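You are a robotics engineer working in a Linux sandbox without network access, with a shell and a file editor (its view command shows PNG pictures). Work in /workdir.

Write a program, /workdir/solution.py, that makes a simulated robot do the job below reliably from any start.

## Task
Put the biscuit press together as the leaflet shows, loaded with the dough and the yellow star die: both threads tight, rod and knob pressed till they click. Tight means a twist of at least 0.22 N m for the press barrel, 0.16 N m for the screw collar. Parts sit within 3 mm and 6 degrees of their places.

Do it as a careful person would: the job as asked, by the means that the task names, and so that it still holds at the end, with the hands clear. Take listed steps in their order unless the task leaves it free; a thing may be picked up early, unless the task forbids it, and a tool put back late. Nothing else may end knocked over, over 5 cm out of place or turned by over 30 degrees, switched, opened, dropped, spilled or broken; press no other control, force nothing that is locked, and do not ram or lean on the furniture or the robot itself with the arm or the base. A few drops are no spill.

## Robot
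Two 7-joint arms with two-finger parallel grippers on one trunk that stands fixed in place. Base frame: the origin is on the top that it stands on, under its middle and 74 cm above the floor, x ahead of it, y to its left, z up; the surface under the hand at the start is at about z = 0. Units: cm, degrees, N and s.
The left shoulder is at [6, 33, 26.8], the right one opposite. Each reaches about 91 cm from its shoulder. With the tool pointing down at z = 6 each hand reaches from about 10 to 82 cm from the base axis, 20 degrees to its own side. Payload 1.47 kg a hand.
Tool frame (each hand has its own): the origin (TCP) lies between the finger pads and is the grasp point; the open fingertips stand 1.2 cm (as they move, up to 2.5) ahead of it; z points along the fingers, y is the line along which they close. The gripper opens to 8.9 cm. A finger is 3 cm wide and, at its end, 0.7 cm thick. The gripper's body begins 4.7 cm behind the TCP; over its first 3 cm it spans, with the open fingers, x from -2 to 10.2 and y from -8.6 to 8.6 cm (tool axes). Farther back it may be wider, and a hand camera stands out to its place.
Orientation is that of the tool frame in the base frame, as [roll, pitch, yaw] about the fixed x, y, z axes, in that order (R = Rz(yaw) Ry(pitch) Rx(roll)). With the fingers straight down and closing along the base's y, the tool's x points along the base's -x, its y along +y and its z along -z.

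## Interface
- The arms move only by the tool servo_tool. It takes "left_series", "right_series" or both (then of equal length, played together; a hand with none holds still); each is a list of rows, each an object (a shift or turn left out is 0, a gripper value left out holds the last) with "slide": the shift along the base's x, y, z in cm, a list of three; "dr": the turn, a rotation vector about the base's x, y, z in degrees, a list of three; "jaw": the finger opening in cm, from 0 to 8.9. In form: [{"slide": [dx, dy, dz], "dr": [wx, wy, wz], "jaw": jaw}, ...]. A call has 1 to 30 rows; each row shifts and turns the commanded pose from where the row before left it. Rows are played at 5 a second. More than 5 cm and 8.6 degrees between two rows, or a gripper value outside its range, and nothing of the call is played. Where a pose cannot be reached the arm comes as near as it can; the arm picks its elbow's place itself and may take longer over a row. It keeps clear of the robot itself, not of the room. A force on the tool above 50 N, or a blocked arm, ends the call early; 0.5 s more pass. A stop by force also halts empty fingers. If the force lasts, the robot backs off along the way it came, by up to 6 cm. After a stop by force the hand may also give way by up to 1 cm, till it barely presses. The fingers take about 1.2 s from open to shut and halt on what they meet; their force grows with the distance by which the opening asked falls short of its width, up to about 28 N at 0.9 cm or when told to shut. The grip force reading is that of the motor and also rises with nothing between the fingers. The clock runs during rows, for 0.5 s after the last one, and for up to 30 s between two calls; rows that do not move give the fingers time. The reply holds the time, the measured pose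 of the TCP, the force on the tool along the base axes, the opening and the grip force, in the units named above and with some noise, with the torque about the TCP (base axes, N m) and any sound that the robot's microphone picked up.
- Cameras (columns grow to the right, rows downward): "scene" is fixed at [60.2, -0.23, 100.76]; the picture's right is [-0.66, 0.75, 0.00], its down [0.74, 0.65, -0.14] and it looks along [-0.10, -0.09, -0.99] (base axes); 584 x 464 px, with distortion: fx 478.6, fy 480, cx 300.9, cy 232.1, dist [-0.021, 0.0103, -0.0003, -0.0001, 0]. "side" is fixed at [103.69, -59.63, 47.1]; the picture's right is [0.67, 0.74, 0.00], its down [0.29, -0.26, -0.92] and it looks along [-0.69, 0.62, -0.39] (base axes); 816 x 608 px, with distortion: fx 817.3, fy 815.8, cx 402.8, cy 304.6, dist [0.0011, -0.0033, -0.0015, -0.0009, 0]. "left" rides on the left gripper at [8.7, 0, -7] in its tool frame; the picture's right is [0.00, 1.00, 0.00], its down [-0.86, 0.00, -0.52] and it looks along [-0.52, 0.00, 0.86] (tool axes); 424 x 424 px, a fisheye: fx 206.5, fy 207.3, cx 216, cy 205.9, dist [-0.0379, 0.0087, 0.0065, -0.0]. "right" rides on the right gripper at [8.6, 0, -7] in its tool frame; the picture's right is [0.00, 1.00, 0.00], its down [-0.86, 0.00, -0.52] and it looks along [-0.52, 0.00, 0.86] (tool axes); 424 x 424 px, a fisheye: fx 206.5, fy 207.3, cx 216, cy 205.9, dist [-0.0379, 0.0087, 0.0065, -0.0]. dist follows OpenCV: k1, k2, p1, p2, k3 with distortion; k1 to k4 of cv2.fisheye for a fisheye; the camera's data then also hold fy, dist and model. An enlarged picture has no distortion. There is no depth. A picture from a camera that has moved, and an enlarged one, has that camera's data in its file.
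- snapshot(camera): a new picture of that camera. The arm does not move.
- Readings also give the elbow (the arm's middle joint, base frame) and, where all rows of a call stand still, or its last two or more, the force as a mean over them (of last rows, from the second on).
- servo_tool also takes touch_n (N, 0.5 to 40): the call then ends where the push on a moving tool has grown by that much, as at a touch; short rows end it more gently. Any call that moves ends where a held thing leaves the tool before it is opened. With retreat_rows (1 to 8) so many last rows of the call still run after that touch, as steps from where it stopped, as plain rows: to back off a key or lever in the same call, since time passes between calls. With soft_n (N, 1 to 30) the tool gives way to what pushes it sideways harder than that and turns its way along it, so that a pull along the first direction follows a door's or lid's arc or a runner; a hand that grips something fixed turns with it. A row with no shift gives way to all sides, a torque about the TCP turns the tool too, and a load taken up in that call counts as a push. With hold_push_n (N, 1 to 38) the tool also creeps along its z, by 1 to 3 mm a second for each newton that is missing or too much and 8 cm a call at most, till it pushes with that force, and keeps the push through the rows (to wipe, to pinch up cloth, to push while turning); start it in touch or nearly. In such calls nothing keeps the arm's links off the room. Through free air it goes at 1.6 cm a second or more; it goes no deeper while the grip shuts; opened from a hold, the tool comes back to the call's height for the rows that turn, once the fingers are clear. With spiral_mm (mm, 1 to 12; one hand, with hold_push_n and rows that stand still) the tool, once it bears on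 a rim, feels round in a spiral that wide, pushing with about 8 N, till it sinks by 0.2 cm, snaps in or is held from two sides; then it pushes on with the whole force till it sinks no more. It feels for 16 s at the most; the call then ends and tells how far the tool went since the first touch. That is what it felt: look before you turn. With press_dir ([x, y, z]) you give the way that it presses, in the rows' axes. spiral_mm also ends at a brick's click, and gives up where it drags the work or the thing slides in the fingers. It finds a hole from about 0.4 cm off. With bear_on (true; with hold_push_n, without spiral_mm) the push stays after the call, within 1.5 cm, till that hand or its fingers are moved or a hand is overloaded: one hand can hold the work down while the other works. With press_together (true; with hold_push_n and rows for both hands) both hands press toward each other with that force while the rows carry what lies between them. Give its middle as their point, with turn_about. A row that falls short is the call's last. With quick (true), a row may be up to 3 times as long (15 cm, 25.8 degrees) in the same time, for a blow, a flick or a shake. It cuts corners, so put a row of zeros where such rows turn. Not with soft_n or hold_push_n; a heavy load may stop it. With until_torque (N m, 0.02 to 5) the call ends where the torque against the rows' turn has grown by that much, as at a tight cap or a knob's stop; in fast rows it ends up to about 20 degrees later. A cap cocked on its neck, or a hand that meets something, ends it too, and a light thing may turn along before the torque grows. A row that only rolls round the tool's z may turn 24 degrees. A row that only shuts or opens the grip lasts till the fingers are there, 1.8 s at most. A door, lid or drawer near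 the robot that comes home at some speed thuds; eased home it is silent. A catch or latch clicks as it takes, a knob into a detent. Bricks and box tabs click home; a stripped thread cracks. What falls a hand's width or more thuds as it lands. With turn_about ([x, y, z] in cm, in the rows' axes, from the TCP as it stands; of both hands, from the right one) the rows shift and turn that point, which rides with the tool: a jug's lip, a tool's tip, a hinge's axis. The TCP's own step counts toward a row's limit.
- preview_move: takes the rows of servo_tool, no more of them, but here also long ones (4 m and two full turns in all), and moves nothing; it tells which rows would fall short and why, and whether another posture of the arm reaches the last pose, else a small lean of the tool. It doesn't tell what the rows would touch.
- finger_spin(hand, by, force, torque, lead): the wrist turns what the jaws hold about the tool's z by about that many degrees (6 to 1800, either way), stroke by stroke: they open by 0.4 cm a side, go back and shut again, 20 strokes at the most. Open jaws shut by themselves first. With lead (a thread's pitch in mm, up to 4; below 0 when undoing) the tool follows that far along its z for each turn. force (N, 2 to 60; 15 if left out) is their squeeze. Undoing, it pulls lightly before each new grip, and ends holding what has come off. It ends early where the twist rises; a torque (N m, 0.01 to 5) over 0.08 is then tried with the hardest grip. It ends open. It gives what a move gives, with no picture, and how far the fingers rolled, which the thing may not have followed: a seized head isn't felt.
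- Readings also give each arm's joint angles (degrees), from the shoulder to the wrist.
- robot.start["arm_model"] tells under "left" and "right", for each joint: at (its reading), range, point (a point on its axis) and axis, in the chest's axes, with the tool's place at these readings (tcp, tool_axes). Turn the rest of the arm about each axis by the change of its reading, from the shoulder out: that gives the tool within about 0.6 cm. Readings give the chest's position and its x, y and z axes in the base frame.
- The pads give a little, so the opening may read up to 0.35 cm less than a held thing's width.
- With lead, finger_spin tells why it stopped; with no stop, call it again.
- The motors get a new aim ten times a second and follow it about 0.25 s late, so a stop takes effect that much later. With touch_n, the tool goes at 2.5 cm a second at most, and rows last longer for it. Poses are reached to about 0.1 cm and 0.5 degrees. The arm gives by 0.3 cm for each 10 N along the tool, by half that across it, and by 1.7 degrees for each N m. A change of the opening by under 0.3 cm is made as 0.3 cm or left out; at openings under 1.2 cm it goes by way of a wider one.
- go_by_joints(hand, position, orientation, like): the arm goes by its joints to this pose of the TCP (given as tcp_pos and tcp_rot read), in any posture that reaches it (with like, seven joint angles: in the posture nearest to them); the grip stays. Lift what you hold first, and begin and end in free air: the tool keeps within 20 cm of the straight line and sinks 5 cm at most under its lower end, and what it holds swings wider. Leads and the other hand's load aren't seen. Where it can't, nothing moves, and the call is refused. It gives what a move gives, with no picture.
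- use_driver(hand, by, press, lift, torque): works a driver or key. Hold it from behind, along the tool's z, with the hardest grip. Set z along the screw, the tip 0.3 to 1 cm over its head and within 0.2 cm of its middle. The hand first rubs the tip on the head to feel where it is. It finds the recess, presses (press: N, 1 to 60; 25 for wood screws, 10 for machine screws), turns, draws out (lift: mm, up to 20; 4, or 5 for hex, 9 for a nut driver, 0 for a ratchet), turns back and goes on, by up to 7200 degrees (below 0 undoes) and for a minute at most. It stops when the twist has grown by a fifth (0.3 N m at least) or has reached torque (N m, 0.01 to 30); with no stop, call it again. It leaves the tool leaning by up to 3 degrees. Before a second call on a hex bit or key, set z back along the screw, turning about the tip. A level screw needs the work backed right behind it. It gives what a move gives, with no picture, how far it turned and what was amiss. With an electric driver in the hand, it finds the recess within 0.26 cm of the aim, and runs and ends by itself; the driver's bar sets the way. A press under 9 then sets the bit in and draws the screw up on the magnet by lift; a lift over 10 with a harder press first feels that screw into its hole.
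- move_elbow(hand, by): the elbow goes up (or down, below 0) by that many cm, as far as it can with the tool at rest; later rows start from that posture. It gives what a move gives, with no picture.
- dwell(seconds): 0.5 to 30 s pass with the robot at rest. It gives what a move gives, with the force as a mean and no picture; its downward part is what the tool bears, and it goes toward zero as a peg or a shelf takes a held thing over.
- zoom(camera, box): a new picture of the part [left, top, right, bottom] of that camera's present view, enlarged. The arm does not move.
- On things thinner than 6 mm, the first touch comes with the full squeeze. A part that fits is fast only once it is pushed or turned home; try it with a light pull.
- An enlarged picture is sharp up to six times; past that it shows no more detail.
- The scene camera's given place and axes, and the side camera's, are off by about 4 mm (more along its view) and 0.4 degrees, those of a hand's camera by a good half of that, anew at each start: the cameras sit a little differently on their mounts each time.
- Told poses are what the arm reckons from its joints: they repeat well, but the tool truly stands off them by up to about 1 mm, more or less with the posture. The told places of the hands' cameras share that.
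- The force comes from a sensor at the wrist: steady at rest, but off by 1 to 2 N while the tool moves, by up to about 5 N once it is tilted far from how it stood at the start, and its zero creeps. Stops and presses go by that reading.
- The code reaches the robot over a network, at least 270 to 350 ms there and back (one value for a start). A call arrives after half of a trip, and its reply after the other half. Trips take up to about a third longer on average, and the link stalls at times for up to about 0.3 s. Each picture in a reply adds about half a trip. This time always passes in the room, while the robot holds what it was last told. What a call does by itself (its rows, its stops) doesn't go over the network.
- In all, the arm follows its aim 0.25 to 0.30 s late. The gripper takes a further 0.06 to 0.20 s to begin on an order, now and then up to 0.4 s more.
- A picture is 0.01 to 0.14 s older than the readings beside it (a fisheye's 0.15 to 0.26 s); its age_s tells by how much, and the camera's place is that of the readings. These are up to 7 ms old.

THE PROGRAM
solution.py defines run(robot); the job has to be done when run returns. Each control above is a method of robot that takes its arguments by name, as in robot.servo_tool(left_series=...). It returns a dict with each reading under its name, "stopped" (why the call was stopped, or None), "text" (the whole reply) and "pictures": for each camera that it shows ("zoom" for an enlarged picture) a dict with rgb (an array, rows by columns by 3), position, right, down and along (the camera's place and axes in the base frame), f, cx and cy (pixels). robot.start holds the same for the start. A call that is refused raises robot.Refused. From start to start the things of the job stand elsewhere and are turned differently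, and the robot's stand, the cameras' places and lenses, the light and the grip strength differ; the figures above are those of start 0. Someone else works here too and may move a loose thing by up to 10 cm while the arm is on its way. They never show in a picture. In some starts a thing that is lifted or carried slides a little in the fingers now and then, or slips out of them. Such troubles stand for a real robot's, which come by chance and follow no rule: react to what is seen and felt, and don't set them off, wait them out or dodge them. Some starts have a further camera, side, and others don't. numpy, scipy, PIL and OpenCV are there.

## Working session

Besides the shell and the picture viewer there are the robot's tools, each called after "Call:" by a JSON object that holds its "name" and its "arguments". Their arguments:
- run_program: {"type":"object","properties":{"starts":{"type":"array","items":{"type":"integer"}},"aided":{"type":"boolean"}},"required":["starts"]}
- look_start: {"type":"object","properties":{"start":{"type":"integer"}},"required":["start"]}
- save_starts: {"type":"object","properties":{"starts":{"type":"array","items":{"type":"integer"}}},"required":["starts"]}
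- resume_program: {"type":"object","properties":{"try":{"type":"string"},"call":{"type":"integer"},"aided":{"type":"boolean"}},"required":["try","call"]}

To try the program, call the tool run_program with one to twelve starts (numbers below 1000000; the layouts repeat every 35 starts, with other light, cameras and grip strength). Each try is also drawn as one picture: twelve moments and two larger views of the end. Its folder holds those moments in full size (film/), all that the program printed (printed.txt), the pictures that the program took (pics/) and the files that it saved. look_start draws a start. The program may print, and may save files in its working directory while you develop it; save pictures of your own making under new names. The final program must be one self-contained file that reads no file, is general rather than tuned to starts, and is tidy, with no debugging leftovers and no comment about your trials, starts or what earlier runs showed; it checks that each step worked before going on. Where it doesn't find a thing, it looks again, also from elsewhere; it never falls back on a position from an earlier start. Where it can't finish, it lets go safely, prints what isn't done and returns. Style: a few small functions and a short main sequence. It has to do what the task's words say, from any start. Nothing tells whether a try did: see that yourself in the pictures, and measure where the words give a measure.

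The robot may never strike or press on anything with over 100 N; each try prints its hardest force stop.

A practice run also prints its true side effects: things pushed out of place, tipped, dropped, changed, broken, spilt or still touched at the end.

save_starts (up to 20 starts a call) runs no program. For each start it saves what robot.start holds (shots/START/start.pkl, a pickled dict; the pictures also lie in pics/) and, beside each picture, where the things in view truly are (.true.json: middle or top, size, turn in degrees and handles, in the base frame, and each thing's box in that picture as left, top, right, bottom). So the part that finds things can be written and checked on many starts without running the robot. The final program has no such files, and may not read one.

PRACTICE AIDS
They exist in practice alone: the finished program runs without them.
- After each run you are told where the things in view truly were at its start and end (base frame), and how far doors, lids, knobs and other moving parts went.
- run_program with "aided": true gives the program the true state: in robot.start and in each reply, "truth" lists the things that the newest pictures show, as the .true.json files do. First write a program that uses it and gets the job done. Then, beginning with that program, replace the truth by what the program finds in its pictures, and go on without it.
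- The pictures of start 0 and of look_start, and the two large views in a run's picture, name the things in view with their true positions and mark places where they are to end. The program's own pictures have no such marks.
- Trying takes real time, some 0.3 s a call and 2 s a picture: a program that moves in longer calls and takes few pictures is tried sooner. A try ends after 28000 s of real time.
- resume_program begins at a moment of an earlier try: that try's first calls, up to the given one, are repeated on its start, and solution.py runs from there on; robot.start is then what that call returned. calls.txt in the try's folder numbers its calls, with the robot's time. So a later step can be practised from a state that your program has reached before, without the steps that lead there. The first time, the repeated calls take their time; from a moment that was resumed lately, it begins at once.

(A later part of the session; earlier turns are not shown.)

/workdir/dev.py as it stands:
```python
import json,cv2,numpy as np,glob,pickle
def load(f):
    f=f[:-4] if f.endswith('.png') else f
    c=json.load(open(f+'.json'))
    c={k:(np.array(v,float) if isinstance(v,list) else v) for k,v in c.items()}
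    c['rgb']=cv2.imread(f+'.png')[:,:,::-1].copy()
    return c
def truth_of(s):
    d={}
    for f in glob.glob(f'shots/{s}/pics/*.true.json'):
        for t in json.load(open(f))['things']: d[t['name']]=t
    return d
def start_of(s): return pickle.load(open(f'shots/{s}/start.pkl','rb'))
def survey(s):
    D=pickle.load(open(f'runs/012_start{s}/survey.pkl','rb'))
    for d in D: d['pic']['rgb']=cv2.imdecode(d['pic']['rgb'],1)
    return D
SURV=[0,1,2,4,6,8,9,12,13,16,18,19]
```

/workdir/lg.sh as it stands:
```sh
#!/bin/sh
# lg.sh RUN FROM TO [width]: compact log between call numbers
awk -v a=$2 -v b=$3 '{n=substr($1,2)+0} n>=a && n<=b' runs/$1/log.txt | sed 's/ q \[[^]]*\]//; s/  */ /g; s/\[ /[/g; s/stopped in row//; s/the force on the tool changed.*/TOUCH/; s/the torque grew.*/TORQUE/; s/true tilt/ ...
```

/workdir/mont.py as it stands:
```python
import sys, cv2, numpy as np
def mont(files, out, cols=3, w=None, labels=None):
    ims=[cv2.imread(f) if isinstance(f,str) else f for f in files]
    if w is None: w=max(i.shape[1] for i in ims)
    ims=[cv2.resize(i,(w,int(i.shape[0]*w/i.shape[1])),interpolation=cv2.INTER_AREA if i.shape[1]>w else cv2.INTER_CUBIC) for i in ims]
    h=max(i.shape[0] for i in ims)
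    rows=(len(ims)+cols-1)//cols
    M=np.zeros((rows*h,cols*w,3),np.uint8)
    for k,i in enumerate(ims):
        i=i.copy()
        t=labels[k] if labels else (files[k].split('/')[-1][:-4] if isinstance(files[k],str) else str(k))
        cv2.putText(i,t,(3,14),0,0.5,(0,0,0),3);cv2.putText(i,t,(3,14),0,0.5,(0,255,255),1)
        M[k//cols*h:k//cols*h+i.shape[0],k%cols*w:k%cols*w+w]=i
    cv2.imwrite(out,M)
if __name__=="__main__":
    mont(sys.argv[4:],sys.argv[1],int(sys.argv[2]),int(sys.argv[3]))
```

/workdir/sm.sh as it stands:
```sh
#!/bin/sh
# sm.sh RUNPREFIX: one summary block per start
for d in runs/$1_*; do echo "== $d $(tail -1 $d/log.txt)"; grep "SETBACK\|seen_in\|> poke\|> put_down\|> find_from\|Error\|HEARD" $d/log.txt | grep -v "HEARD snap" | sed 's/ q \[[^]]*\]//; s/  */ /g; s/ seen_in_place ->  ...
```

Call:
{"name": "run_program", "arguments": {"starts": [11,13,14,15,16], "aided": true}}

```text
start 11: the program ran to its end; ended at 1214 s after 595 calls; force stops 0; side effects: none; picture: runs/030_start11/film.png
truly, at the start (base frame, cm): press foot ring middle [44.5, -8.1, 1.7], turned 106.0 degrees; star die middle [49.2, -34.4, 2.4], turned 84.0 degrees; chilled dough log middle [35.0, -23.7, 4.1], turned -51.0 degrees; piston middle [35.1, 0.2, 2.4], turned -170.0 degrees; long spring middle [42.8, 12.6, 3.8], turned -85.0 degrees; press barrel middle [38.3, -42.6, 3.5], turned 66.0 degrees; plunger rod middle [38.0, 16.0, 6.3], turned 90.0 degrees; screw collar middle [45.0, 2.4, 2.3], turned -122.0 degrees; palm knob middle [56.7, 23.3, 1.6], turned 5.0 degrees; flower die middle [53.8, -28.9, 2.4], turned 84.0 degrees; die board middle [44.7, -33.9, 1.0], turned 84.0 degrees; biscuit press leaflet middle [19.3,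 -3.3, 13.3], turned 90.0 degrees; plunger board middle [46.0, 11.0, 1.7], turned 90.0 degrees; heart die middle [52.5, -40.8, 2.4], turned 84.0 degrees
truly, at the end (base frame, cm): press foot ring middle [44.7, -8.2, 1.7], turned 104.0 degrees; star die middle [44.7, -8.3, 1.8], turned 24.0 degrees; chilled dough log middle [44.9, -8.2, 5.2], turned -21.0 degrees; piston middle [44.8, -8.2, 10.1], turned -90.0 degrees; long spring middle [44.8, -8.1, 16.5], turned -122.0 degrees; press barrel middle [44.7, -8.2, 7.4], turned -69.0 degrees; plunger rod middle [44.8, -8.2, 15.6], turned 54.0 degrees; screw collar middle [44.7, -8.2, 12.5], turned -24.0 degrees; palm knob middle [44.8, -8.2, 21.2], turned -29.0 degrees; die board middle [44.7, -33.9, 1.0], turned 84.0 degrees; heart die middle [52.5, -40.8, 2.4], turned 84.0 degrees; flower die middle [53.8, -28.9, 2.4], turned 84.0 degrees; plunger board middle [46.0, 11.1, 1.7], turned 90.0 degrees; biscuit press leaflet middle [19.3, -3.3, 13.3], turned 90.0 degrees
Setback: the piston is no longer where it was.
The press is together.

start 13: the program ran to its end; ended at 172 s after 98 calls; force stops 0; side effects: none; picture: runs/030_start13/film.png
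truly, at the start (base frame, cm): press foot ring middle [48.1, 1.1, 1.7], turned 76.0 degrees; star die middle [49.5, -21.5, 2.4], turned 96.0 degrees; chilled dough log middle [39.2, -21.9, 4.1], turned 146.0 degrees; piston middle [56.6, 17.6, 2.8], turned 36.0 degrees; long spring middle [32.8, 28.9, 2.8], turned 128.0 degrees; press barrel middle [41.7, -31.4, 3.5], turned 62.0 degrees; plunger rod middle [38.5, 25.8, 6.3], turned 93.0 degrees; screw collar middle [47.1, 14.5, 2.3], turned -132.0 degrees; palm knob middle [60.0, 27.0, 1.6], turned 51.0 degrees; flower die middle [52.9, -15.2, 2.4], turned 96.0 degrees; heart die middle [54.0, -27.1, 2.4], turned 96.0 degrees; die board middle [45.0, -22.0, 1.0], turned 96.0 degrees; plunger board middle [46.7, 21.2, 1.7], turned 93.0 degrees; biscuit press leaflet middle [20.1, -1.0, 13.3], turned 89.0 degrees
truly, at the end (base frame, cm): press foot ring middle [48.0, 1.2, 1.7], turned 76.0 degrees; star die middle [54.6, -10.7, 1.1], turned -47.0 degrees; chilled dough log middle [39.2, -21.9, 4.1], turned 146.0 degrees; piston middle [56.6, 17.6, 2.8], turned 36.0 degrees; long spring middle [32.8, 28.9, 2.8], turned 128.0 degrees; press barrel middle [41.9, -31.0, 3.5], turned 61.0 degrees; plunger rod middle [38.5, 25.8, 6.3], turned 93.0 degrees; screw collar middle [47.1, 14.5, 2.3], turned -132.0 degrees; palm knob middle [60.0, 27.0, 1.6], turned 51.0 degrees; die board middle [45.0, -22.0, 1.0], turned 96.0 degrees; heart die middle [54.0, -27.1, 2.4], turned 96.0 degrees; plunger board middle [46.7, 21.2, 1.7], turned 93.0 degrees; flower die middle [52.9, -16.4, 2.4], turned 99.0 degrees
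Setback: the die slipped from the fingers.
Setback: the die is not seen in its place.
Setback: there is no room for a grip.
Setback: there is no room for a grip.
Setback: there is no room for a grip.
Setback: there is no room for a grip.
Setback: there is no room for a grip.
Setback: there is no room for a grip.
Setback: there is no room for a grip.
Not done: die, barrel, dough, piston, rod, collar, spring, knob.

start 14: the program ran to its end; ended at 1411 s after 708 calls; force stops 0; side effects: none; picture: runs/030_start14/film.png
truly, at the start (base frame, cm): press foot ring middle [43.2, -1.1, 1.7], turned 68.0 degrees; star die middle [53.6, -22.9, 2.4], turned 94.0 degrees; chilled dough log middle [49.6, -14.2, 4.1], turned -79.0 degrees; piston middle [51.9, 16.3, 2.8], turned 69.0 degrees; long spring middle [37.2, 33.1, 1.0], turned 0.0 degrees; press barrel middle [38.0, -19.4, 3.5], turned -11.0 degrees; plunger rod middle [37.5, 24.8, 6.3], turned 87.0 degrees; screw collar middle [42.7, 16.4, 2.3], turned 97.0 degrees; palm knob middle [48.6, 27.4, 2.6], turned 149.0 degrees; plunger board middle [45.2, 19.4, 1.7], turned 87.0 degrees; biscuit press leaflet middle [19.6, -1.4, 13.3], turned 89.0 degrees; flower die middle [57.2, -16.7, 2.4], turned 94.0 degrees; die board middle [49.1, -23.2, 1.0], turned 94.0 degrees; heart die middle [58.0, -28.6, 2.4], turned 94.0 degrees
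truly, at the end (base frame, cm): press foot ring middle [44.0, 0.0, 1.7], turned 73.0 degrees; star die middle [44.1, -0.1, 1.8], turned 107.0 degrees; chilled dough log middle [43.9, 0.1, 5.2], turned -38.0 degrees; piston middle [44.0, -0.1, 10.1], turned 40.0 degrees; long spring middle [44.0, 0.0, 16.5], turned -178.0 degrees; press barrel middle [44.0, 0.0, 7.4], turned -17.0 degrees; plunger rod middle [44.0, -0.1, 15.6], turned 44.0 degrees; screw collar middle [44.0, 0.0, 12.5], turned -114.0 degrees; palm knob middle [44.0, -0.1, 21.2], turned 110.0 degrees; plunger board middle [45.2, 19.5, 1.7], turned 87.0 degrees; die board middle [49.1, -23.2, 1.0], turned 94.0 degrees; heart die middle [58.0, -28.6, 2.4], turned 94.0 degrees; flower die middle [57.2, -16.7, 2.4], turned 94.0 degrees
Setback: the die slipped from the fingers.
The press is together.

start 15: the program ran to its end; ended at 1180 s after 583 calls; force stops 0; side effects: none; picture: runs/030_start15/film.png
truly, at the start (base frame, cm): press foot ring middle [42.2, -1.3, 1.7], turned 62.0 degrees; star die middle [52.9, -23.2, 2.4], turned 89.0 degrees; chilled dough log middle [40.5, -13.6, 4.1], turned 5.0 degrees; piston middle [36.6, 31.8, 2.4], turned -53.0 degrees; long spring middle [33.7, 15.6, 3.8], turned 148.0 degrees; press barrel middle [36.5, -27.5, 3.5], turned 25.0 degrees; plunger rod middle [38.0, 26.0, 6.3], turned 90.0 degrees; screw collar middle [50.3, 18.0, 2.3], turned -104.0 degrees; palm knob middle [46.4, 35.0, 1.6], turned -168.0 degrees; biscuit press leaflet middle [20.5, -1.2, 13.3], turned 90.0 degrees; plunger board middle [46.0, 21.0, 1.7], turned 90.0 degrees; flower die middle [57.0, -17.3, 2.4], turned 89.0 degrees; die board middle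 [48.4, -23.1, 1.0], turned 89.0 degrees; heart die middle [56.7, -29.3, 2.4], turned 89.0 degrees
truly, at the end (base frame, cm): press foot ring middle [42.0, -0.8, 1.7], turned 61.0 degrees; star die middle [41.9, -0.7, 1.8], turned 32.0 degrees; chilled dough log middle [41.8, -0.8, 5.2], turned 41.0 degrees; piston middle [42.0, -0.8, 10.1], turned -93.0 degrees; long spring middle [42.0, -0.8, 16.5], turned 147.0 degrees; press barrel middle [42.0, -0.8, 7.4], turned -25.0 degrees; plunger rod middle [42.0, -0.8, 15.6], turned 54.0 degrees; screw collar middle [42.0, -0.8, 12.5], turned 41.0 degrees; palm knob middle [42.0, -0.8, 21.2], turned 156.0 degrees; plunger board middle [46.0, 21.0, 1.7], turned 90.0 degrees; die board middle [48.4, -23.1, 1.0], turned 89.0 degrees; heart die middle [56.7, -29.3, 2.4], turned 89.0 degrees; flower die middle [57.0, -17.3, 2.4], turned 89.0 degrees
Setback: the fingers missed the spring.
The press is together.

start 16: the program ran to its end; ended at 1166 s after 556 calls; force stops 0; side effects: none; picture: runs/030_start16/film.png
truly, at the start (base frame, cm): press foot ring middle [42.7, -1.4, 1.7], turned 104.0 degrees; star die middle [50.5, -20.5, 2.4], turned 103.0 degrees; chilled dough log middle [39.4, -13.6, 4.1], turned -17.0 degrees; piston middle [60.3, 15.0, 2.5], turned -168.0 degrees; long spring middle [37.0, 12.9, 3.8], turned -63.0 degrees; press barrel middle [40.9, -25.4, 3.5], turned 159.0 degrees; plunger rod middle [38.3, 25.1, 6.3], turned 92.0 degrees; screw collar middle [46.8, 22.1, 2.3], turned 31.0 degrees; palm knob middle [57.2, 26.2, 2.6], turned -85.0 degrees; flower die middle [53.1, -13.7, 2.4], turned 103.0 degrees; die board middle [46.2, -21.5, 1.0], turned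 103.0 degrees; plunger board middle [46.5, 20.4, 1.7], turned 92.0 degrees; biscuit press leaflet middle [20.2, 0.6, 13.3], turned 91.0 degrees; heart die middle [55.8, -25.4, 2.4], turned 103.0 degrees
truly, at the end (base frame, cm): press foot ring middle [43.0, -1.3, 1.7], turned 103.0 degrees; star die middle [43.0, -1.2, 1.8], turned -157.0 degrees; chilled dough log middle [43.1, -1.4, 5.2], turned 21.0 degrees; piston middle [43.0, -1.2, 10.1], turned 148.0 degrees; long spring middle [43.1, -1.2, 16.5], turned -104.0 degrees; press barrel middle [43.0, -1.3, 7.4], turned -93.0 degrees; plunger rod middle [43.0, -1.2, 15.6], turned 57.0 degrees; screw collar middle [43.0, -1.3, 12.5], turned 174.0 degrees; palm knob middle [43.0, -1.2, 21.2], turned -119.0 degrees; die board middle [46.2, -21.5, 1.0], turned 103.0 degrees; plunger board middle [46.5, 20.5, 1.7], turned 91.0 degrees; heart die middle [55.8, -25.4, 2.4], turned 103.0 degrees; flower die middle [53.1, -13.7, 2.4], turned 103.0 degrees
The press is together.
```

```bash
cd /workdir; sh sm.sh 030; sh lg.sh 030_start13 20 110 200
```

```text
== runs/030_start11 [595] cpu 51.40970157
[49] .82 z2.59,0.3;[49] > poke ['right', 'die'];[106] .79 z3.01,0.2;[213] .79 z2.23,0.1;[248] .73 z2.01,1.8;[258] SETBACK in pick_up the piston is no longer where it was;[296] .82 z8.31,1.6;[328] .70 z10.3,3.0;[364] .92 z11.89,0.5;[512] .95 z11.19,0.2;[551] .91 z13.82,4.8;[594] .86 z19.74,0.4;
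== runs/030_start13 [98] cpu 46.194891344
[32] SETBACK in line_up the die slipped from the fingers;[44] .05 z0.82,6.8;[48] .07 z1.93,5.8;[52] .08 z1.76,4.1;[52] SETBACK in check the die is not seen in its place;[59] SETBACK in easiest there is no room for a grip;[65] SETBACK in easiest there is no room for a grip;[71] SETBACK in easiest there is no room for a grip;[77] SETBACK in easiest there is no room for a grip;[83] SETBACK in easiest there is no room for a grip;[89] SETBACK in easiest there is no room for a grip;[95] SETBACK in easiest there is no room for a grip;
== runs/030_start14 [708] cpu 60.735799016
[33] SETBACK in line_up the die slipped from the fingers;HEARD thud ;[77] .62 z1.4,0.4;[126] .80 z3.,0.1;[296] .77 z2.24,0.4;[333] .69 z1.67,1.3;[370] .85 z8.24,1.0;[405] .60 z10.26,3.5;[444] .90 z11.87,0.5;[610] .91 z11.2,0.5;[616] > find_from_elsewhere ['spring'];[667] .88 z13.64,3.2;[707] .85 z19.68,0.5;
== runs/030_start15 [583] cpu 50.735882158
[49] .63 z1.35,0.4;[95] .81 z3.01,0.1;[208] .77 z2.25,0.3;[242] .70 z1.88,1.7;[276] .85 z8.32,1.6;[308] .72 z10.27,2.6;[344] .92 z11.9,0.3;[479] .92 z11.22,0.2;[495] SETBACK in pick_up the fingers missed the spring;[539] .93 z13.9,4.7;[582] .84 z19.72,0.5;
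== runs/030_start16 [556] cpu 48.598881048
[49] .62 z1.37,0.3;[95] .75 z3.06,0.2;[202] .80 z2.27,0.5;[239] .69 z2.35,1.9;[273] .87 z8.32,1.5;[307] .70 z10.4,3.6;[343] .92 z11.94,0.6;[478] .94 z11.21,0.4;[514] .90 z13.95,4.2;[555] .86 z19.81,0.4;
[20] t29 R joints [49.85 -21.62 17.93] F [-0.5 0.2 0.3] Mz 0.0 op 7.61 0.1 
[21] rec die sc 0.89 foot [49.76 -21.67 2.16] tilt 0.0 err [0.26 -0.17 0.11] tt 0 ['021_right']
[22] t31 R joints [49.75 -21.7 8.88] F [0. 0.4 0.2] Mz 0.0 op 7.61 0.1 
[23] rec die sc 0.91 foot [49.75 -21.63 2.3 ] tilt 0.0 err [0.25 -0.13 0.25] tt 0 ['021_right', '023_right']
[24] t34 R joints [49.77 -21.82 7.95] F [-0.1 0.5 -0.3] Mz 0.01 op 7.61 0.1 
[25] t36 R 9 rows [49.77 -21.8 4.51] F [-0.7 -0.2 0.2] Mz 0.0 op 7.61 0.1 
[26] t38 R jaw 0.0 [49.74 -21.84 4.53] F [-0.4 -0.1 0.3] Mz 0.01 op 4.92 28.3 
[28] t43 R 10 rows [49.69 -21.77 13.52] F [-0.3 0.2 -0.2] Mz -0.01 op 4.92 28.0 
[28] > put_in ['right', 'die']
[28] > line_up ['right', 'die']
[29] t45 L jaw 8.9 [35.03 30.98 31.99] F [-0.1 0.1 0.6] Mz -0.01 op 8.88 0.1 
[30] t47 L joints [48.37 17.68 18.96] F [0.2 0.5 0.2] Mz -0.01 op 8.88 0.0 
[31] t48 R joints [49.73 -21.7 16.08] F [-0.1 0.2 -0.2] Mz 0.0 op 4.92 28.1 
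[32] REFUSED go_by_joints the die slipped from the fingers {'position': array([48.2, 1.1, 16. ]), 'like': array([38.9, 17.5, 0. , 106. , 0. , 56.5, 3.9])}
[32] SETBACK in line_up the die slipped from the fingers
[32] > recover []
[34] t54 L jaw 8.9 [48.33 17.68 18.99] F [0.1 0.7 0. ] Mz 0.0 op 8.88 0.1 
[35] t56 R jaw 2.0 [48.76 -0.73 16.18] F [0.3 0.5 0. ] Mz 0.0 op 1.99 0.1 
[35] > do_step ['die']
[35] > survey ['press', 'die']
[36] t59 L joints [35. 38.06 32.03] F [-0.1 0.2 0.5] Mz 0.01 op 8.88 0.1 
[37] t61 R joints [34.96 -38.03 32.04] F [0.2 0.2 0. ] Mz 0.0 op 1.99 0.0 
[39] rec press sc 0.71 foot [48.21 1.17 -0.02] tilt 0.0 err [0.21 -0.03 -0.02] tt 0 ['039_scene']
[40] rec press sc 0.70 foot [48.21 1.17 -0.02] tilt 0.0 err [0.21 -0.03 -0.02] tt 0 ['040_scene']
[41] rec press sc 0.50 foot [47.11 14.43 0.23] tilt 0.0 err [-0.89 13.23 0.23] tt 0 ['041_scene']
[41] > check ['die']
[42] t65 L jaw 8.9 [35.03 38.02 32. ] F [-0.1 0.2 0.4] Mz 0.01 op 8.88 0.0 
[43] t68 L joints [48.31 17.78 19.01] F [0.1 0.7 0.1] Mz -0.01 op 8.88 0.1 
[44] fit press sc 0.95 foot [47.92 1.04 0.12] tilt 0.2 err [-0.09 -0.16 0.12] tt 0 ['044_left']
[44] fit die sc 0.05 foot [47.88 0.99 0.94] tilt 6.7 err [-6.72 11.73 0.19] tt 161 ['044_left']
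[44] seen_in_place -> sc 0.05 foot [-0.04 -0.05 0.82] tilt 6.8 0.2s
[45] t71 L joints [34.95 38.01 32. ] F [-0.5 0.1 0.3] Mz 0.0 op 8.88 0.1 
[46] t74 R jaw 8.9 [34.98 -38. 32.01] F [0.1 0.4 -0.1] Mz 0.0 op 8.88 0.1 
[47] t76 R joints [48.28 -15.43 19.04] F [-0.5 0.8 0.2] Mz -0.01 op 8.88 0.0 
[48] fit press sc 0.94 foot [47.78 1.32 0.15] tilt 0.2 err [-0.22 0.13 0.15] tt 0 ['048_right']
[48] fit die sc 0.07 foot [47.81 1.27 2.08] tilt 5.9 err [-6.79 12. 1.33] tt 161 ['048_right']
[48] seen_in_place -> sc 0.07 foot [0.03 -0.06 1.93] tilt 5.8 0.2s
[49] t80 R joints [34.97 -38.05 32.02] F [-0.4 0.1 -0.8] Mz 0.0 op 8.88 0.1 
[50] t81 L jaw 8.9 [34.99 37.98 31.98] F [-0.4 -0.1 0.3] Mz 0.0 op 8.88 0.0 
[51] t84 L joints [48.29 17.72 19.02] F [0.1 0.9 -0.3] Mz -0.01 op 8.88 0.1 
[52] fit press sc 0.94 foot [47.91 1.08 0.13] tilt 0.2 err [-0.1 -0.12 0.13] tt 0 ['052_left']
[52] fit die sc 0.08 foot [47.86 1.12 1.9 ] tilt 4.1 err [-6.73 11.79 1.15] tt 161 ['052_left']
[52] seen_in_place -> sc 0.08 foot [-0.04 0.04 1.76] tilt 4.1 0.2s
[52] SETBACK in check the die is not seen in its place
[52] > recover []
[54] t88 L jaw 8.9 [48.28 17.75 19.03] F [0. 0.8 -0.5] Mz 0.0 op 8.88 0.0 
[55] t90 R jaw 8.9 [34.99 -38.02 32.02] F [-0.1 0. -0.5] Mz 0.01 op 8.88 0.0 
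[55] > do_step ['die']
[55] > survey ['press', 'die']
[56] t92 L joints [35.01 38.02 32.02] F [0.1 0. 0.5] Mz -0.01 op 8.88 0.0 
[58] rec press sc 0.95 foot [48.21 1.17 -0.02] tilt 0.0 err [0.21 -0.03 -0.02] tt 0 ['058_scene']
[59] rec die sc 0.90 foot [54.66 -10.66 1.73] tilt 0.0 err [0.06 0.04 0.98] tt 161 ['059_scene']
[59] > pick_up ['die']
[59] > recover []
[61] t102 L jaw 8.9 [35.02 38.02 32.02] F [-0.3 -0.1 0.4] Mz 0.0 op 8.88 0.0 
[62] t104 R jaw 8.9 [34.99 -38.02 32.02] F [-0.1 0.2 -0.3] Mz 0.0 op 8.88 0.0 
[62] > do_step ['die']
[62] > survey ['press', 'die']
[64] rec press sc 0.95 foot [48.21 1.17 -0.02] tilt 0.0 err [0.21 -0.03 -0.02] tt 0 ['064_scene']
[65] rec die sc 0.90 foot [54.66 -10.68 1.76] tilt 0.0 err [0.06 0.02 1.01] tt 161 ['065_scene']
[65] > pick_up ['die']
[65] > recover []
[67] t113 L jaw 8.9 [35.02 38.02 32.02] F [-0.3 -0.1 0.2] Mz -0.01 op 8.88 0.0 
[68] t115 R jaw 8.9 [34.99 -38.02 32.02] F [-0.2 0.4 -0.4] Mz 0.0 op 8.88 0.0 
[68] > do_step ['die']
[68] > survey ['press', 'die']
[70] rec press sc 0.95 foot [48.21 1.17 -0.02] tilt 0.0 err [0.21 -0.03 -0.02] tt 0 ['070_scene']
[71] rec die sc 0.90 foot [54.67 -10.67 1.74] tilt 0.0 err [0.07 0.03 0.99] tt 161 ['071_scene']
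[71] > pick_up ['die']
[71] > recover []
[73] t125 L jaw 8.9 [35.02 38.02 32.02] F [-0.2 0. 0.3] Mz 0.01 op 8.88 0.0 
[74] t126 R jaw 8.9 [34.99 -38.02 32.02] F [-0.2 0.3 -0.4] Mz 0.0 op 8.88 0.1 
[74] > do_step ['die']
[74] > survey ['press', 'die']
[76] rec press sc 0.95 foot [48.21 1.17 -0.02] tilt 0.0 err [0.21 -0.03 -0.02] tt 0 ['076_scene']
[77] rec die sc 0.90 foot [54.66 -10.67 1.72] tilt 0.0 err [0.06 0.03 0.97] tt 161 ['077_scene']
[77] > pick_up ['die']
[77] > recover []
[79] t136 L jaw 8.9 [35.02 38.02 32.02] F [-0.3 -0.1 0.3] Mz 0.01 op 8.88 0.0 
[80] t138 R jaw 8.9 [34.99 -38.02 32.02] F [-0.1 0.2 -0.3] Mz 0.0 op 8.88 0.0 
[80] > do_step ['die']
[80] > survey ['press', 'die']
[82] rec press sc 0.95 foot [48.21 1.17 -0.02] tilt 0.0 err [0.21 -0.03 -0.02] tt 0 ['082_scene']
[83] rec die sc 0.90 foot [54.66 -10.67 1.74] tilt 0.0 err [0.06 0.03 0.99] tt 161 ['083_scene']
[83] > pick_up ['die']
[83] > recover []
[85] t148 L jaw 8.9 [35.02 38.02 32.02] F [-0.3 -0.3 0.3] Mz 0.0 op 8.88 0.0 
[86] t149 R jaw 8.9 [34.99 -38.02 32.02] F [-0.2 0.3 -0.2] Mz 0.0 op 8.88 0.0 
[86] > do_step ['die']
[86] > survey ['press', 'die']
[88] rec press sc 0.95 foot [48.21 1.17 -0.02] tilt 0.0 err [0.21 -0.03 -0.02] tt 0 ['088_scene']
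[89] rec die sc 0.90 foot [54.66 -10.67 1.77] tilt 0.0 err [0.06 0.03 1.02] tt 161 ['089_scene']
[89] > pick_up ['die']
[89] > recover []
[91] t159 L jaw 8.9 [35.02 38.02 32.02] F [-0.2 -0.2 0.3] Mz 0.0 op 8.88 0.1 
[92] t161 R jaw 8.9 [34.99 -38.02 32.02] F [-0.2 0.5 -0.3] Mz 0.0 op 8.88 0.1 
[92] > do_step ['die']
[92] > survey ['press', 'die']
[94] rec press sc 0.95 foot [48.21 1.17 -0.02] tilt 0.0 err [0.21 -0.03 -0.02] tt 0 ['094_scene']
[95] rec die sc 0.90 foot [54.66 -10.67 1.75] tilt 0.0 err [0.06 0.03 1. ] tt 161 ['095_scene']
[95] > pick_up ['die']
[95] > recover []
[97] t170 L jaw 8.9 [35.02 38.02 32.02] F [-0.3 -0.2 0.1] Mz 0.0 op 8.88 0.1 
[98] t172 R jaw 8.9 [34.99 -38.02 32.02] F [-0.1 0.3 -0.1] Mz 0.01 op 8.88 0.0 
[98] cpu 46.194891344
```

View /workdir/runs/030_start13/film.png

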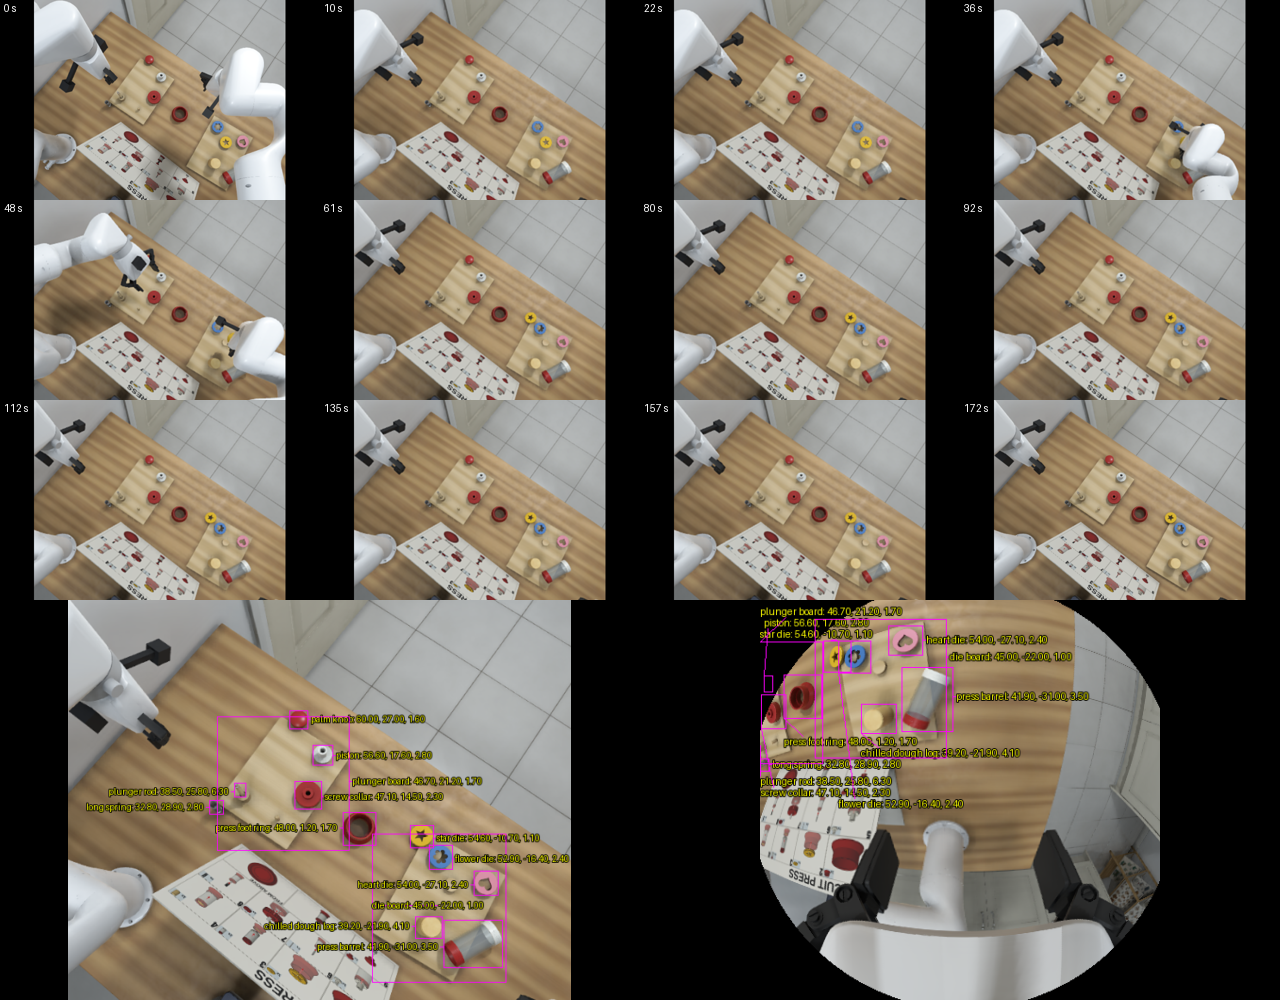

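```bash
cd /workdir && grep -H "SETBACK.*slipped\|SETBACK.*held thing" runs/*/log.txt | sed 's/runs\///; s/\/log.txt//' | cut -c1-120; ls -d runs/* | wc -l; cat rf.py | head -50; cat plan.py | head -40
```

```text
018_start0:[513] SETBACK in hand_over the spring slipped from the fingers
018_start1:[31] SETBACK in line_up stopped (right hand): the held thing left the tool; the commanded pose is now the mea
018_start1:[32] SETBACK in recover the die slipped from the fingers
018_start2:[236] SETBACK in pick_up the dough slipped from the fingers
018_start4:[540] SETBACK in hand_over the spring slipped from the fingers
022_start36:[67] SETBACK in hand_over the barrel slipped from the fingers
022_start36:[235] SETBACK in pick_up the dough slipped from the fingers
022_start39:[328] SETBACK in line_up the rod slipped from the fingers
027_start10:[230] SETBACK in pick_up the dough slipped from the fingers
027_start36:[241] SETBACK in line_up the dough slipped from the fingers
030_start13:[32] SETBACK in line_up the die slipped from the fingers
030_start14:[33] SETBACK in line_up the die slipped from the fingers
58
# offline refits: exec(open('rf.py').read()); for r in fits('018_start0','spring'): r['thing'], r['views'], r['args'], r['truth']
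exec(open('vt.py').read())
import pickle
def _thing(p):
    if p[0]=='box': return Thing(Box(p[1],p[2]),p[3])
    return Thing(SHAPES[p[0]] if p[0]!='press' else Round(p[1],p[2]),p[3])
def load_view(run,tag,screens=()):
    p,tint,point,slack=pickle.load(open(f'runs/{run}/v{tag}.pkl','rb'))
    v=View({**p,'rgb':cv2.imdecode(p['rgb'],1)},tint,point,list(screens),slack); v.tag=tag; return v
def fits(run,name=None,only=None):
    with open(f'runs/{run}/fits.pkl','rb') as f:
        while True:
            try: r=pickle.load(f)
            except EOFError: return
            if (name and r['thing'][0]!=name) or (only and r['n'] not in only): continue
            r['thing'],r['out']=_thing(r['thing']),_thing(r['out'])
            r['views']=[load_view(run,tag,map(_thing,sc)) for tag,sc in r['views']]
            yield r
def zoom_of(run,n,point,screens=()):
    """the View of zoom call n, from pics/"""
    import glob
    zs=sorted(glob.glob(f'runs/{run}/pics/*_zoom.png'),key=lambda f:int(f.split('/')[-1].split('_')[0]))
    calls=[int(l.split()[0]) for l in open(f'runs/{run}/calls.txt') if 'zoom' in l]
    cam=glob.glob(f'runs/{run}/o{n:03d}_*.jpg')[0].split('_')[-1][:-4]
    tint=pickle.load(open(sorted(glob.glob(f'runs/{run}/v*_{cam}.pkl') or glob.glob(f'runs/{run}/v*.pkl'))[0],'rb'))[1]
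    if cam=='scene': tint=table_tint(load(zs[0])['rgb'])
    return View(load(dict(zip(calls,zs))[n]),tint,np.array(point,float),list(screens))
# planning test without vision: python3 plan.py FIRST LAST SEED [tumble]
import sys, traceback
exec(open('sim.py').read())
class V: eye=np.array([0,0,99.]); screens=[]
def fit(t,*a,**k): return Thing(t.shape,t.pose,1.0)
def recognise(name,shape,views,point): return Thing(shape,CUR[0].things[name].pose,1.0)
def settle(rig,name,t,eye): return t
def lower(rig,hand,name): rig.move(hand,shift(Z*(PARTS[name].drop-rig.load(hand).foot[2]))@rig.pose(hand))
def press_down(rig,hand): rig.sounds+='snap'
def stroke(rig,hand,name,last,g): swing_round(rig,hand,name,last,6); return True
def survey(rig,*a):
    for h in SIDE: rig.park(h)
_close=close_on
def close_on(rig,hand,name,grip): rig.shut=grip.width; _close(rig,hand,name,grip)
_steady=steady
def steady(rig,name): rig.shut=THREADS[name].held[-1]; return _steady(rig,name)
CUR=[None]
def displace(rig,name,rng,tumble):
    t0=rig.things[name]
    for _ in range(200):
        t=t0
        if tumble and name!='press':
            poses=rest_poses(name,SHAPES[name],rng.choice([x for x in RESTS[name] if name!='rod' or x])); t=poses[rng.integers(len(poses))]
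            t=t.moved(shift(np.array([rng.uniform(27,68),rng.uniform(-35,35),0])-t.middle*[1,1,0]))
        else: t=t.moved(shift(heading(rng.uniform(0,360))*rng.uniform(4,10)))
        p=outline(t); lv=set(floor_under(rig,p))
        if len(lv)>1 or p[:,0].max()>70: continue
        t=t.moved(shift(Z*(lv.pop()-p[:,2].min())))
        if clearance(outline(t),rig.fixtures+rig.loose([name]))>(1 if tumble else 2.5): rig.things[name]=t; return
def plot(rig,name,tag):
    im=np.full((300,480,3),255,np.uint8); P=lambda p:np.int32(np.c_[(p[:,1]+58)*4,p[:,0]*4])
    def dots(p,c):
        for u in P(p): cv2.circle(im,tuple(map(int,u)),1,c,-1)
    for t in rig.floors[1:]+rig.fixtures[:1]+rig.fixtures[3:]: dots(outline(t),(150,150,150))
    for k,t in rig.things.items(): dots(outline(t),(0,0,255) if k==name else (255,0,0) if k=='press' else (0,120,0))
    for h in SIDE: dots(to_world(rig.pose(h),rig.tool_points(h))[::6],(0,0,0))
    cv2.line(im,(int((rig.wall+58)*4),0),(int((rig.wall+58)*4),300),(0,0,0)); cv2.putText(im,tag,(5,290),0,.6,(0,0,0)); cv2.imwrite(f'v/f_{tag}.png',im)
    import pickle; pickle.dump((rig.things,rig.built,rig.held,rig.wall,{k:v for k,v in rig.reading.items() if k!='pictures'}),open(f'v/f_{tag}.pkl','wb'))
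a,b,seed=map(int,sys.argv[1:4]); tumble=len(sys.argv)>4
for n in (range(a,b) if b else [a]):
```

```bash
cd /workdir && sh lg.sh 030_start14 24 80 170 | grep -v "jaw 8.9"; python3 om.py 450 030_start13/059_scene 058_scene 023_right 2>&1 | tail -2; cat om.py
```

```text
[24] t32 R joints [53.7 -22.72 8.95] F [-0.2 0.2 0.3] Mz 0.01 op 7.59 0.0 
[25] rec die sc 0.90 foot [53.67 -22.74 1.96] tilt 0.0 err [0.07 0.16 -0.09] tt 0 ['023_right', '025_right']
[26] t35 R joints [53.64 -22.71 7.93] F [0.2 -0.2 0.2] Mz 0.01 op 7.59 0.1 
[27] t38 R 9 rows [53.68 -22.71 4.56] F [0. 0.2 0.4] Mz 0.01 op 7.59 0.0 
[28] t40 R jaw 0.0 [53.66 -22.71 4.64] F [0.2 0.3 0.2] Mz 0.0 op 4.97 28.0 
[30] t44 R 10 rows [53.67 -22.75 13.65] F [0.2 -0.2 0. ] Mz 0.0 op 4.97 27.7 
[30] > put_in ['right', 'die']
[30] > line_up ['right', 'die']
[32] t48 L joints [43.36 15.55 19.05] F [-2.2 1.6 0.5] Mz 0.22 op 8.88 0.0 
[33] REFUSED go_by_joints the die slipped from the fingers {'position': array([53.7, -22.8, 16.2]), 'like': array([8.4, 7.5, 3.9, 119.4, -0.7, 52.8, -77.3])}
[33] SETBACK in line_up the die slipped from the fingers
[33] > recover []
[36] t56 R jaw 7.0 [53.73 -22.72 16.11] F [-0.1 0. 0.3] Mz 0.0 op 6.99 0.0 HEARD thud 
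[36] > do_step ['die']
[36] > survey ['press', 'die']
[37] t58 L joints [35.02 36.78 32.06] F [0. 0.2 -0.3] Mz 0.0 op 8.88 0.0 
[38] t61 R joints [34.99 -38.02 31.99] F [0.2 -0.2 0.2] Mz 0.0 op 6.99 0.1 
[40] rec press sc 0.93 foot [43.24 -1.01 -0.08] tilt 0.0 err [0.04 0.09 -0.08] tt 0 ['040_scene']
[41] rec die sc 0.92 foot [50.54 -22.93 2.2 ] tilt 13.5 err [0.16 0.45 0.64] tt 13 ['041_scene']
[42] rec spring sc 0.31 foot [12.05 -33.14 0.34] tilt 64.1 err [-25.24 -63.72 0.56] tt 90 ['042_scene']
[43] rec spring sc 0.23 foot [11.65 30.29 1.55] tilt 88.6 err [-24.71 -0.14 0.62] tt 90 ['043_scene']
[44] rec spring sc 0.23 foot [9.01 27.69 1.41] tilt 87.5 err [-26.13 -3.51 0.54] tt 90 ['044_scene']
[44] > pick_up ['die']
[45] t68 R jaw 7.6 [34.99 -38.01 31.98] F [0.3 -0.2 0.5] Mz 0.0 op 7.59 0.1 
[46] t70 R joints [47.03 -23.8 18.01] F [0.5 0.2 0.4] Mz 0.01 op 7.59 0.0 
[47] rec die sc 0.88 foot [50.43 -23.26 1.53] tilt 0.0 err [0.13 0.14 -0.02] tt 13 ['047_right']
[48] t72 R joints [50.4 -23.17 8.93] F [0.3 0.3 0. ] Mz 0.0 op 7.59 0.1 
[49] rec die sc 0.89 foot [50.51 -23.32 1.47] tilt 13.7 err [0.13 0.05 -0.09] tt 13 ['047_right', '049_right']
[50] t75 R joints [50.33 -23.26 15.69] F [0.1 0.2 0.2] Mz 0.0 op 7.59 0.0 
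[51] t76 R joints [49.18 -23.71 15.72] F [0.4 0.2 0.4] Mz 0.0 op 7.59 0.1 
[52] t78 R joints [49.16 -23.66 7.33] F [0.5 0.3 0.3] Mz 0.0 op 7.59 0.0 
[53] t81 R 9 rows [49.99 -23.46 4.12] F [0.8 0. 0.4] Mz 0.01 op 7.59 0.1 
[54] t83 R jaw 0.0 [49.97 -23.47 4.13] F [0.7 0. 0.6] Mz 0.0 op 4.97 26.6 
[56] t88 R 10 rows [50.02 -23.47 13.1 ] F [0.4 0.1 0.1] Mz 0.0 op 4.97 27.6 
[56] > put_in ['right', 'die']
[56] > line_up ['right', 'die']
[58] t92 L joints [43.33 15.58 18.99] F [-1.5 2.1 -0.1] Mz 0.15 op 8.88 0.0 
[59] t93 R joints [49.97 -23.6 16.64] F [0.5 0.1 0.1] Mz -0.01 op 4.97 27.1 
[60] t95 R joints [43.25 -0.98 16.57] F [0.2 0.3 -0.1] Mz -0.01 op 4.97 26.9 
[61] t96 R joints [43.26 -1. 7.99] F [0.2 0.3 -0.1] Mz 0.0 op 4.97 26.6 
[63] fit press sc 0.91 foot [43.1 -1.28 0.15] tilt 0.1 err [-0.1 -0.18 0.15] tt 0 ['062_right', '063_left']
[63] fit die sc 0.85 foot [42.91 -1.33 5.53] tilt 0.3 err [-0.19 -0.13 0.08] tt 0 ['062_right', '063_left']
[63] fit die sc 0.85 foot [42.91 -1.33 5.53] tilt 0.3 err [-0.19 -0.13 0.08] tt 0 ['062_right', '063_left']
[64] t98 R 1 rows [43.47 -0.92 8.04] F [0. -0.1 -0.1] Mz 0.0 op 4.97 27.0 
[66] fit press sc 0.87 foot [43.11 -1.25 0.17] tilt 0.1 err [-0.09 -0.15 0.17] tt 0 ['065_right', '066_left']
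[66] fit die sc 0.85 foot [43.11 -1.23 5.54] tilt 0.3 err [-0.19 -0.13 0.09] tt 0 ['065_right', '066_left']
[66] fit die sc 0.85 foot [43.11 -1.23 5.54] tilt 0.3 err [-0.19 -0.13 0.09] tt 0 ['065_right', '066_left']
[66] > lower ['right', 'die']
[67] t101 R 3 rows [43.46 -0.97 6.66] F [-0.1 0.3 -0.1] Mz -0.01 op 4.97 27.0 
[68] t104 R 11 rows [43.52 -0.93 5.73] F [0.3 0.3 0.6] Mz -0.02 op 4.97 27.1 STOP  11  TOUCH
[69] fit press sc 0.94 foot [43.17 -1.35 0.08] tilt 0.3 err [-0.12 -0.24 0.08] tt 0 ['069_left']
[69] > press_down ['right', 'die']
[70] t106 R 1 rows [43.51 -0.94 5.82] F [-0.1 0. 0.1] Mz 0.0 op 4.97 27.3 
[71] t108 R jaw 7.4 [43.52 -0.93 5.81] F [0. 0. 0.] Mz 0.0 op 7.4 0.0 
[72] t110 R 2 rows [43.49 -0.97 8.93] F [0.1 -0.2 -0.1] Mz 0.0 op 7.4 0.0 
[72] > check ['die']
[73] t111 R joints [43.46 -0.99 15.23] F [-0.1 0.3 0. ] Mz -0.01 op 7.4 0.0 
[74] t113 R joints [34.94 -38.01 32.03] F [0.1 0.4 -0.1] Mz 0.0 op 7.4 0.0 
[76] t116 L joints [43.18 15.33 18.99] F [-1.4 1.7 -0.2] Mz 0.13 op 8.88 0.0 
[77] fit press sc 0.78 foot [43.16 -1.38 0.05] tilt 0.3 err [-0.13 -0.27 0.05] tt 0 ['077_left']
[77] fit die sc 0.62 foot [43.23 -1.38 1.45] tilt 0.7 err [-0.17 -0.27 -0. ] tt 0 ['077_left']
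[77] seen_in_place -> sc 0.62 foot [0.07 -0. 1.4 ] tilt 0.4 0.1s
[77] > do_step ['barrel']
[77] > survey ['press', 'barrel']
[78] t119 L joints [35.02 36.9 32.01] F [0.1 -0.1 -0.3] Mz 0.01 op 8.88 0.1 
[80] rec press sc 0.78 foot [43.31 -0.94 -0.1 ] tilt 0.0 err [0.01 0.16 -0.1 ] tt 0 ['080_scene']
# om.py H run/tag ... : montage of overlays into v/a.jpg
import cv2,sys,glob,numpy as np
H=int(sys.argv[1]); ims=[]
for a in sys.argv[2:]:
    if '/' in a: run,a=a.split('/')
    for f in sorted(glob.glob(f'runs/{run}/o{a}*.jpg'))[:1]:
        i=cv2.imread(f); i=cv2.resize(i,(int(i.shape[1]*H/i.shape[0]),H)); cv2.putText(i,a,(4,16),0,.55,(255,255,255),2); ims.append(i)
rows=[[]]
for i in ims:
    if sum(x.shape[1] for x in rows[-1])+i.shape[1]>1700: rows.append([])
    rows[-1].append(i)
rows=[np.hstack(r) for r in rows]; W=max(r.shape[1] for r in rows)
cv2.imwrite('v/a.jpg',np.vstack([np.pad(r,((0,0),(0,W-r.shape[1]),(0,0))) for r in rows]))
```

```bash
cd /workdir && cat mkexp.sh; ls exp*.py 2>/dev/null; cat vt.py | head -20; grep -h "rec die.*\(right\|left\)" runs/0[123]*/log.txt | awk '{print}' | sed 's/  */ /g; s/.*rec die sc//; s/foot.*tilt \([0-9.]*\) err/ t\1/' | grep "," | sed "s/\['.*//" | tr '\n' ';' | cut -c1-2500
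```

```text
#!/bin/sh
# mkexp.sh 'python statements (one line each, ; separated)'
python3 - "$1" <<'P'
import sys
open('solution.py','w').write(open('exp.py').read().replace('EXPERIMENT',sys.argv[1].replace('\n','\n    ')))
P
exp.py
exp0.py
exp_torque.py
import time
from dev import *
from mont import mont
exec(open('p1_geo.py').read()); exec(open('p2_see.py').read())
np.set_printoptions(precision=2,suppress=True,linewidth=200)
NAME={"press foot ring":"ring","star die":"die","press barrel":"barrel","chilled dough log":"dough","piston":"piston","plunger rod":"rod","screw collar":"collar","long spring":"spring","palm knob":"knob","flower die":"blue die","heart die":"pink die","die board":"die board","plunger board":"rod board","biscuit press leaflet":"leaflet"}
def undist(p):
    p=dict(p); K=np.array([[p['f'],0,p['cx']],[0,p['fy'],p['cy']],[0,0,1]]); K2=K.copy(); K2[1,1]=p['f']
    p['rgb']=cv2.undistort(p['rgb'],K,np.array(p['dist']),None,K2); return p
def tint_of(p,fish=False):
    C=chroma(cv2.GaussianBlur(p['rgb'].astype(np.float32),(0,0),1.5)).reshape(2,-1)
    w=(abs(C[0]+.13)<.12)&(abs(C[1]+.5)<.25)
    return np.array([np.median(C[0][w]),np.percentile(C[1][w],40)])
def draw(view,things,crop=None,up=1):
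    im=cv2.resize(view.rgb.clip(0,255).astype(np.uint8)[:,:,::-1],None,fx=up,fy=up,interpolation=cv2.INTER_CUBIC).copy()
    for t,c in zip(things,[(0,255,0),(255,255,0)]*20):
        for u in (view.edges(t,t.shape.reach/12)[1]+.5)*up-.5: cv2.circle(im,(int(u[0]*16),int(u[1]*16)),14,c,-1,cv2.LINE_AA,4)
    return im
def placed(shape,middle,axis):
    return Thing(shape,frame(np.array(middle)-unit(axis)*shape.middle[2],axis))
 0.91  t0.0 [ 0.25 -0.15 -0.05] true tilt 0 ; 0.91  t0.0 [ 0.02 0.07 -0.04] true tilt 0 ; 0.90  t0.0 [ 0.01 0.07 -0.07] true tilt 0 ; 0.89  t0.0 [ 0.08 -0.31 0.16] true tilt 0 ; 0.90  t0.0 [ 0.01 0.12 -0.2 ] true tilt 0 ; 0.91  t0.0 [-0.08 0.08 0.21] true tilt 0 ; 0.83  t0.0 [ 0.12 -0.12 0.48] true tilt 177 ; 0.90  t0.0 [-0.29 0.05 0.17] true tilt 0 ; 0.91  t0.0 [-0.15 0.28 -0.17] true tilt 0 ; 0.90  t0.0 [ 0.17 -0. -0.13] true tilt 0 ; 0.90  t0.0 [-0.15 0.15 0.09] true tilt 0 ; 0.90  t0.0 [ 0.01 -0.11 -0.02] true tilt 0 ; 0.91  t0.0 [ 0.03 0.23 -0.27] true tilt 0 ; 0.91  t0.0 [-0.17 0.15 0.15] true tilt 0 ; 0.91  t0.0 [ 0.24 -0.25 -0.42] true tilt 0 ; 0.91  t0.0 [-0.02 -0.23 0.27] true tilt 0 ; 0.91  t0.0 [-0.09 -0.11 -0.22] true tilt 0 ; 0.90  t0.0 [ 0.14 -0.18 -0.04] true tilt 0 ; 0.90  t0.0 [ 0.17 -0.2 -0.26] true tilt 0 ; 0.91  t0.0 [ 0.13 -0.33 -0.47] true tilt 0 ; 0.90  t0.0 [-0.01 -0.25 0.2 ] true tilt 0 ; 0.90  t0.0 [ 0.01 0.18 -0.3 ] true tilt 0 ; 0.90  t0.0 [ 0.09 -0.22 -0.18] true tilt 0 ; 0.91  t0.0 [ 0.25 -0.13 0.25] true tilt 0 ; 0.90  t0.0 [ 0.07 0.16 -0.09] true tilt 0 ; 0.89  t13.7 [ 0.13 0.05 -0.09] true tilt 13 ; 0.90  t0.0 [ 0.13 -0.02 -0.06] true tilt 0 ; 0.90  t0.0 [0.11 0.25 0.19] true tilt 0 ;
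```

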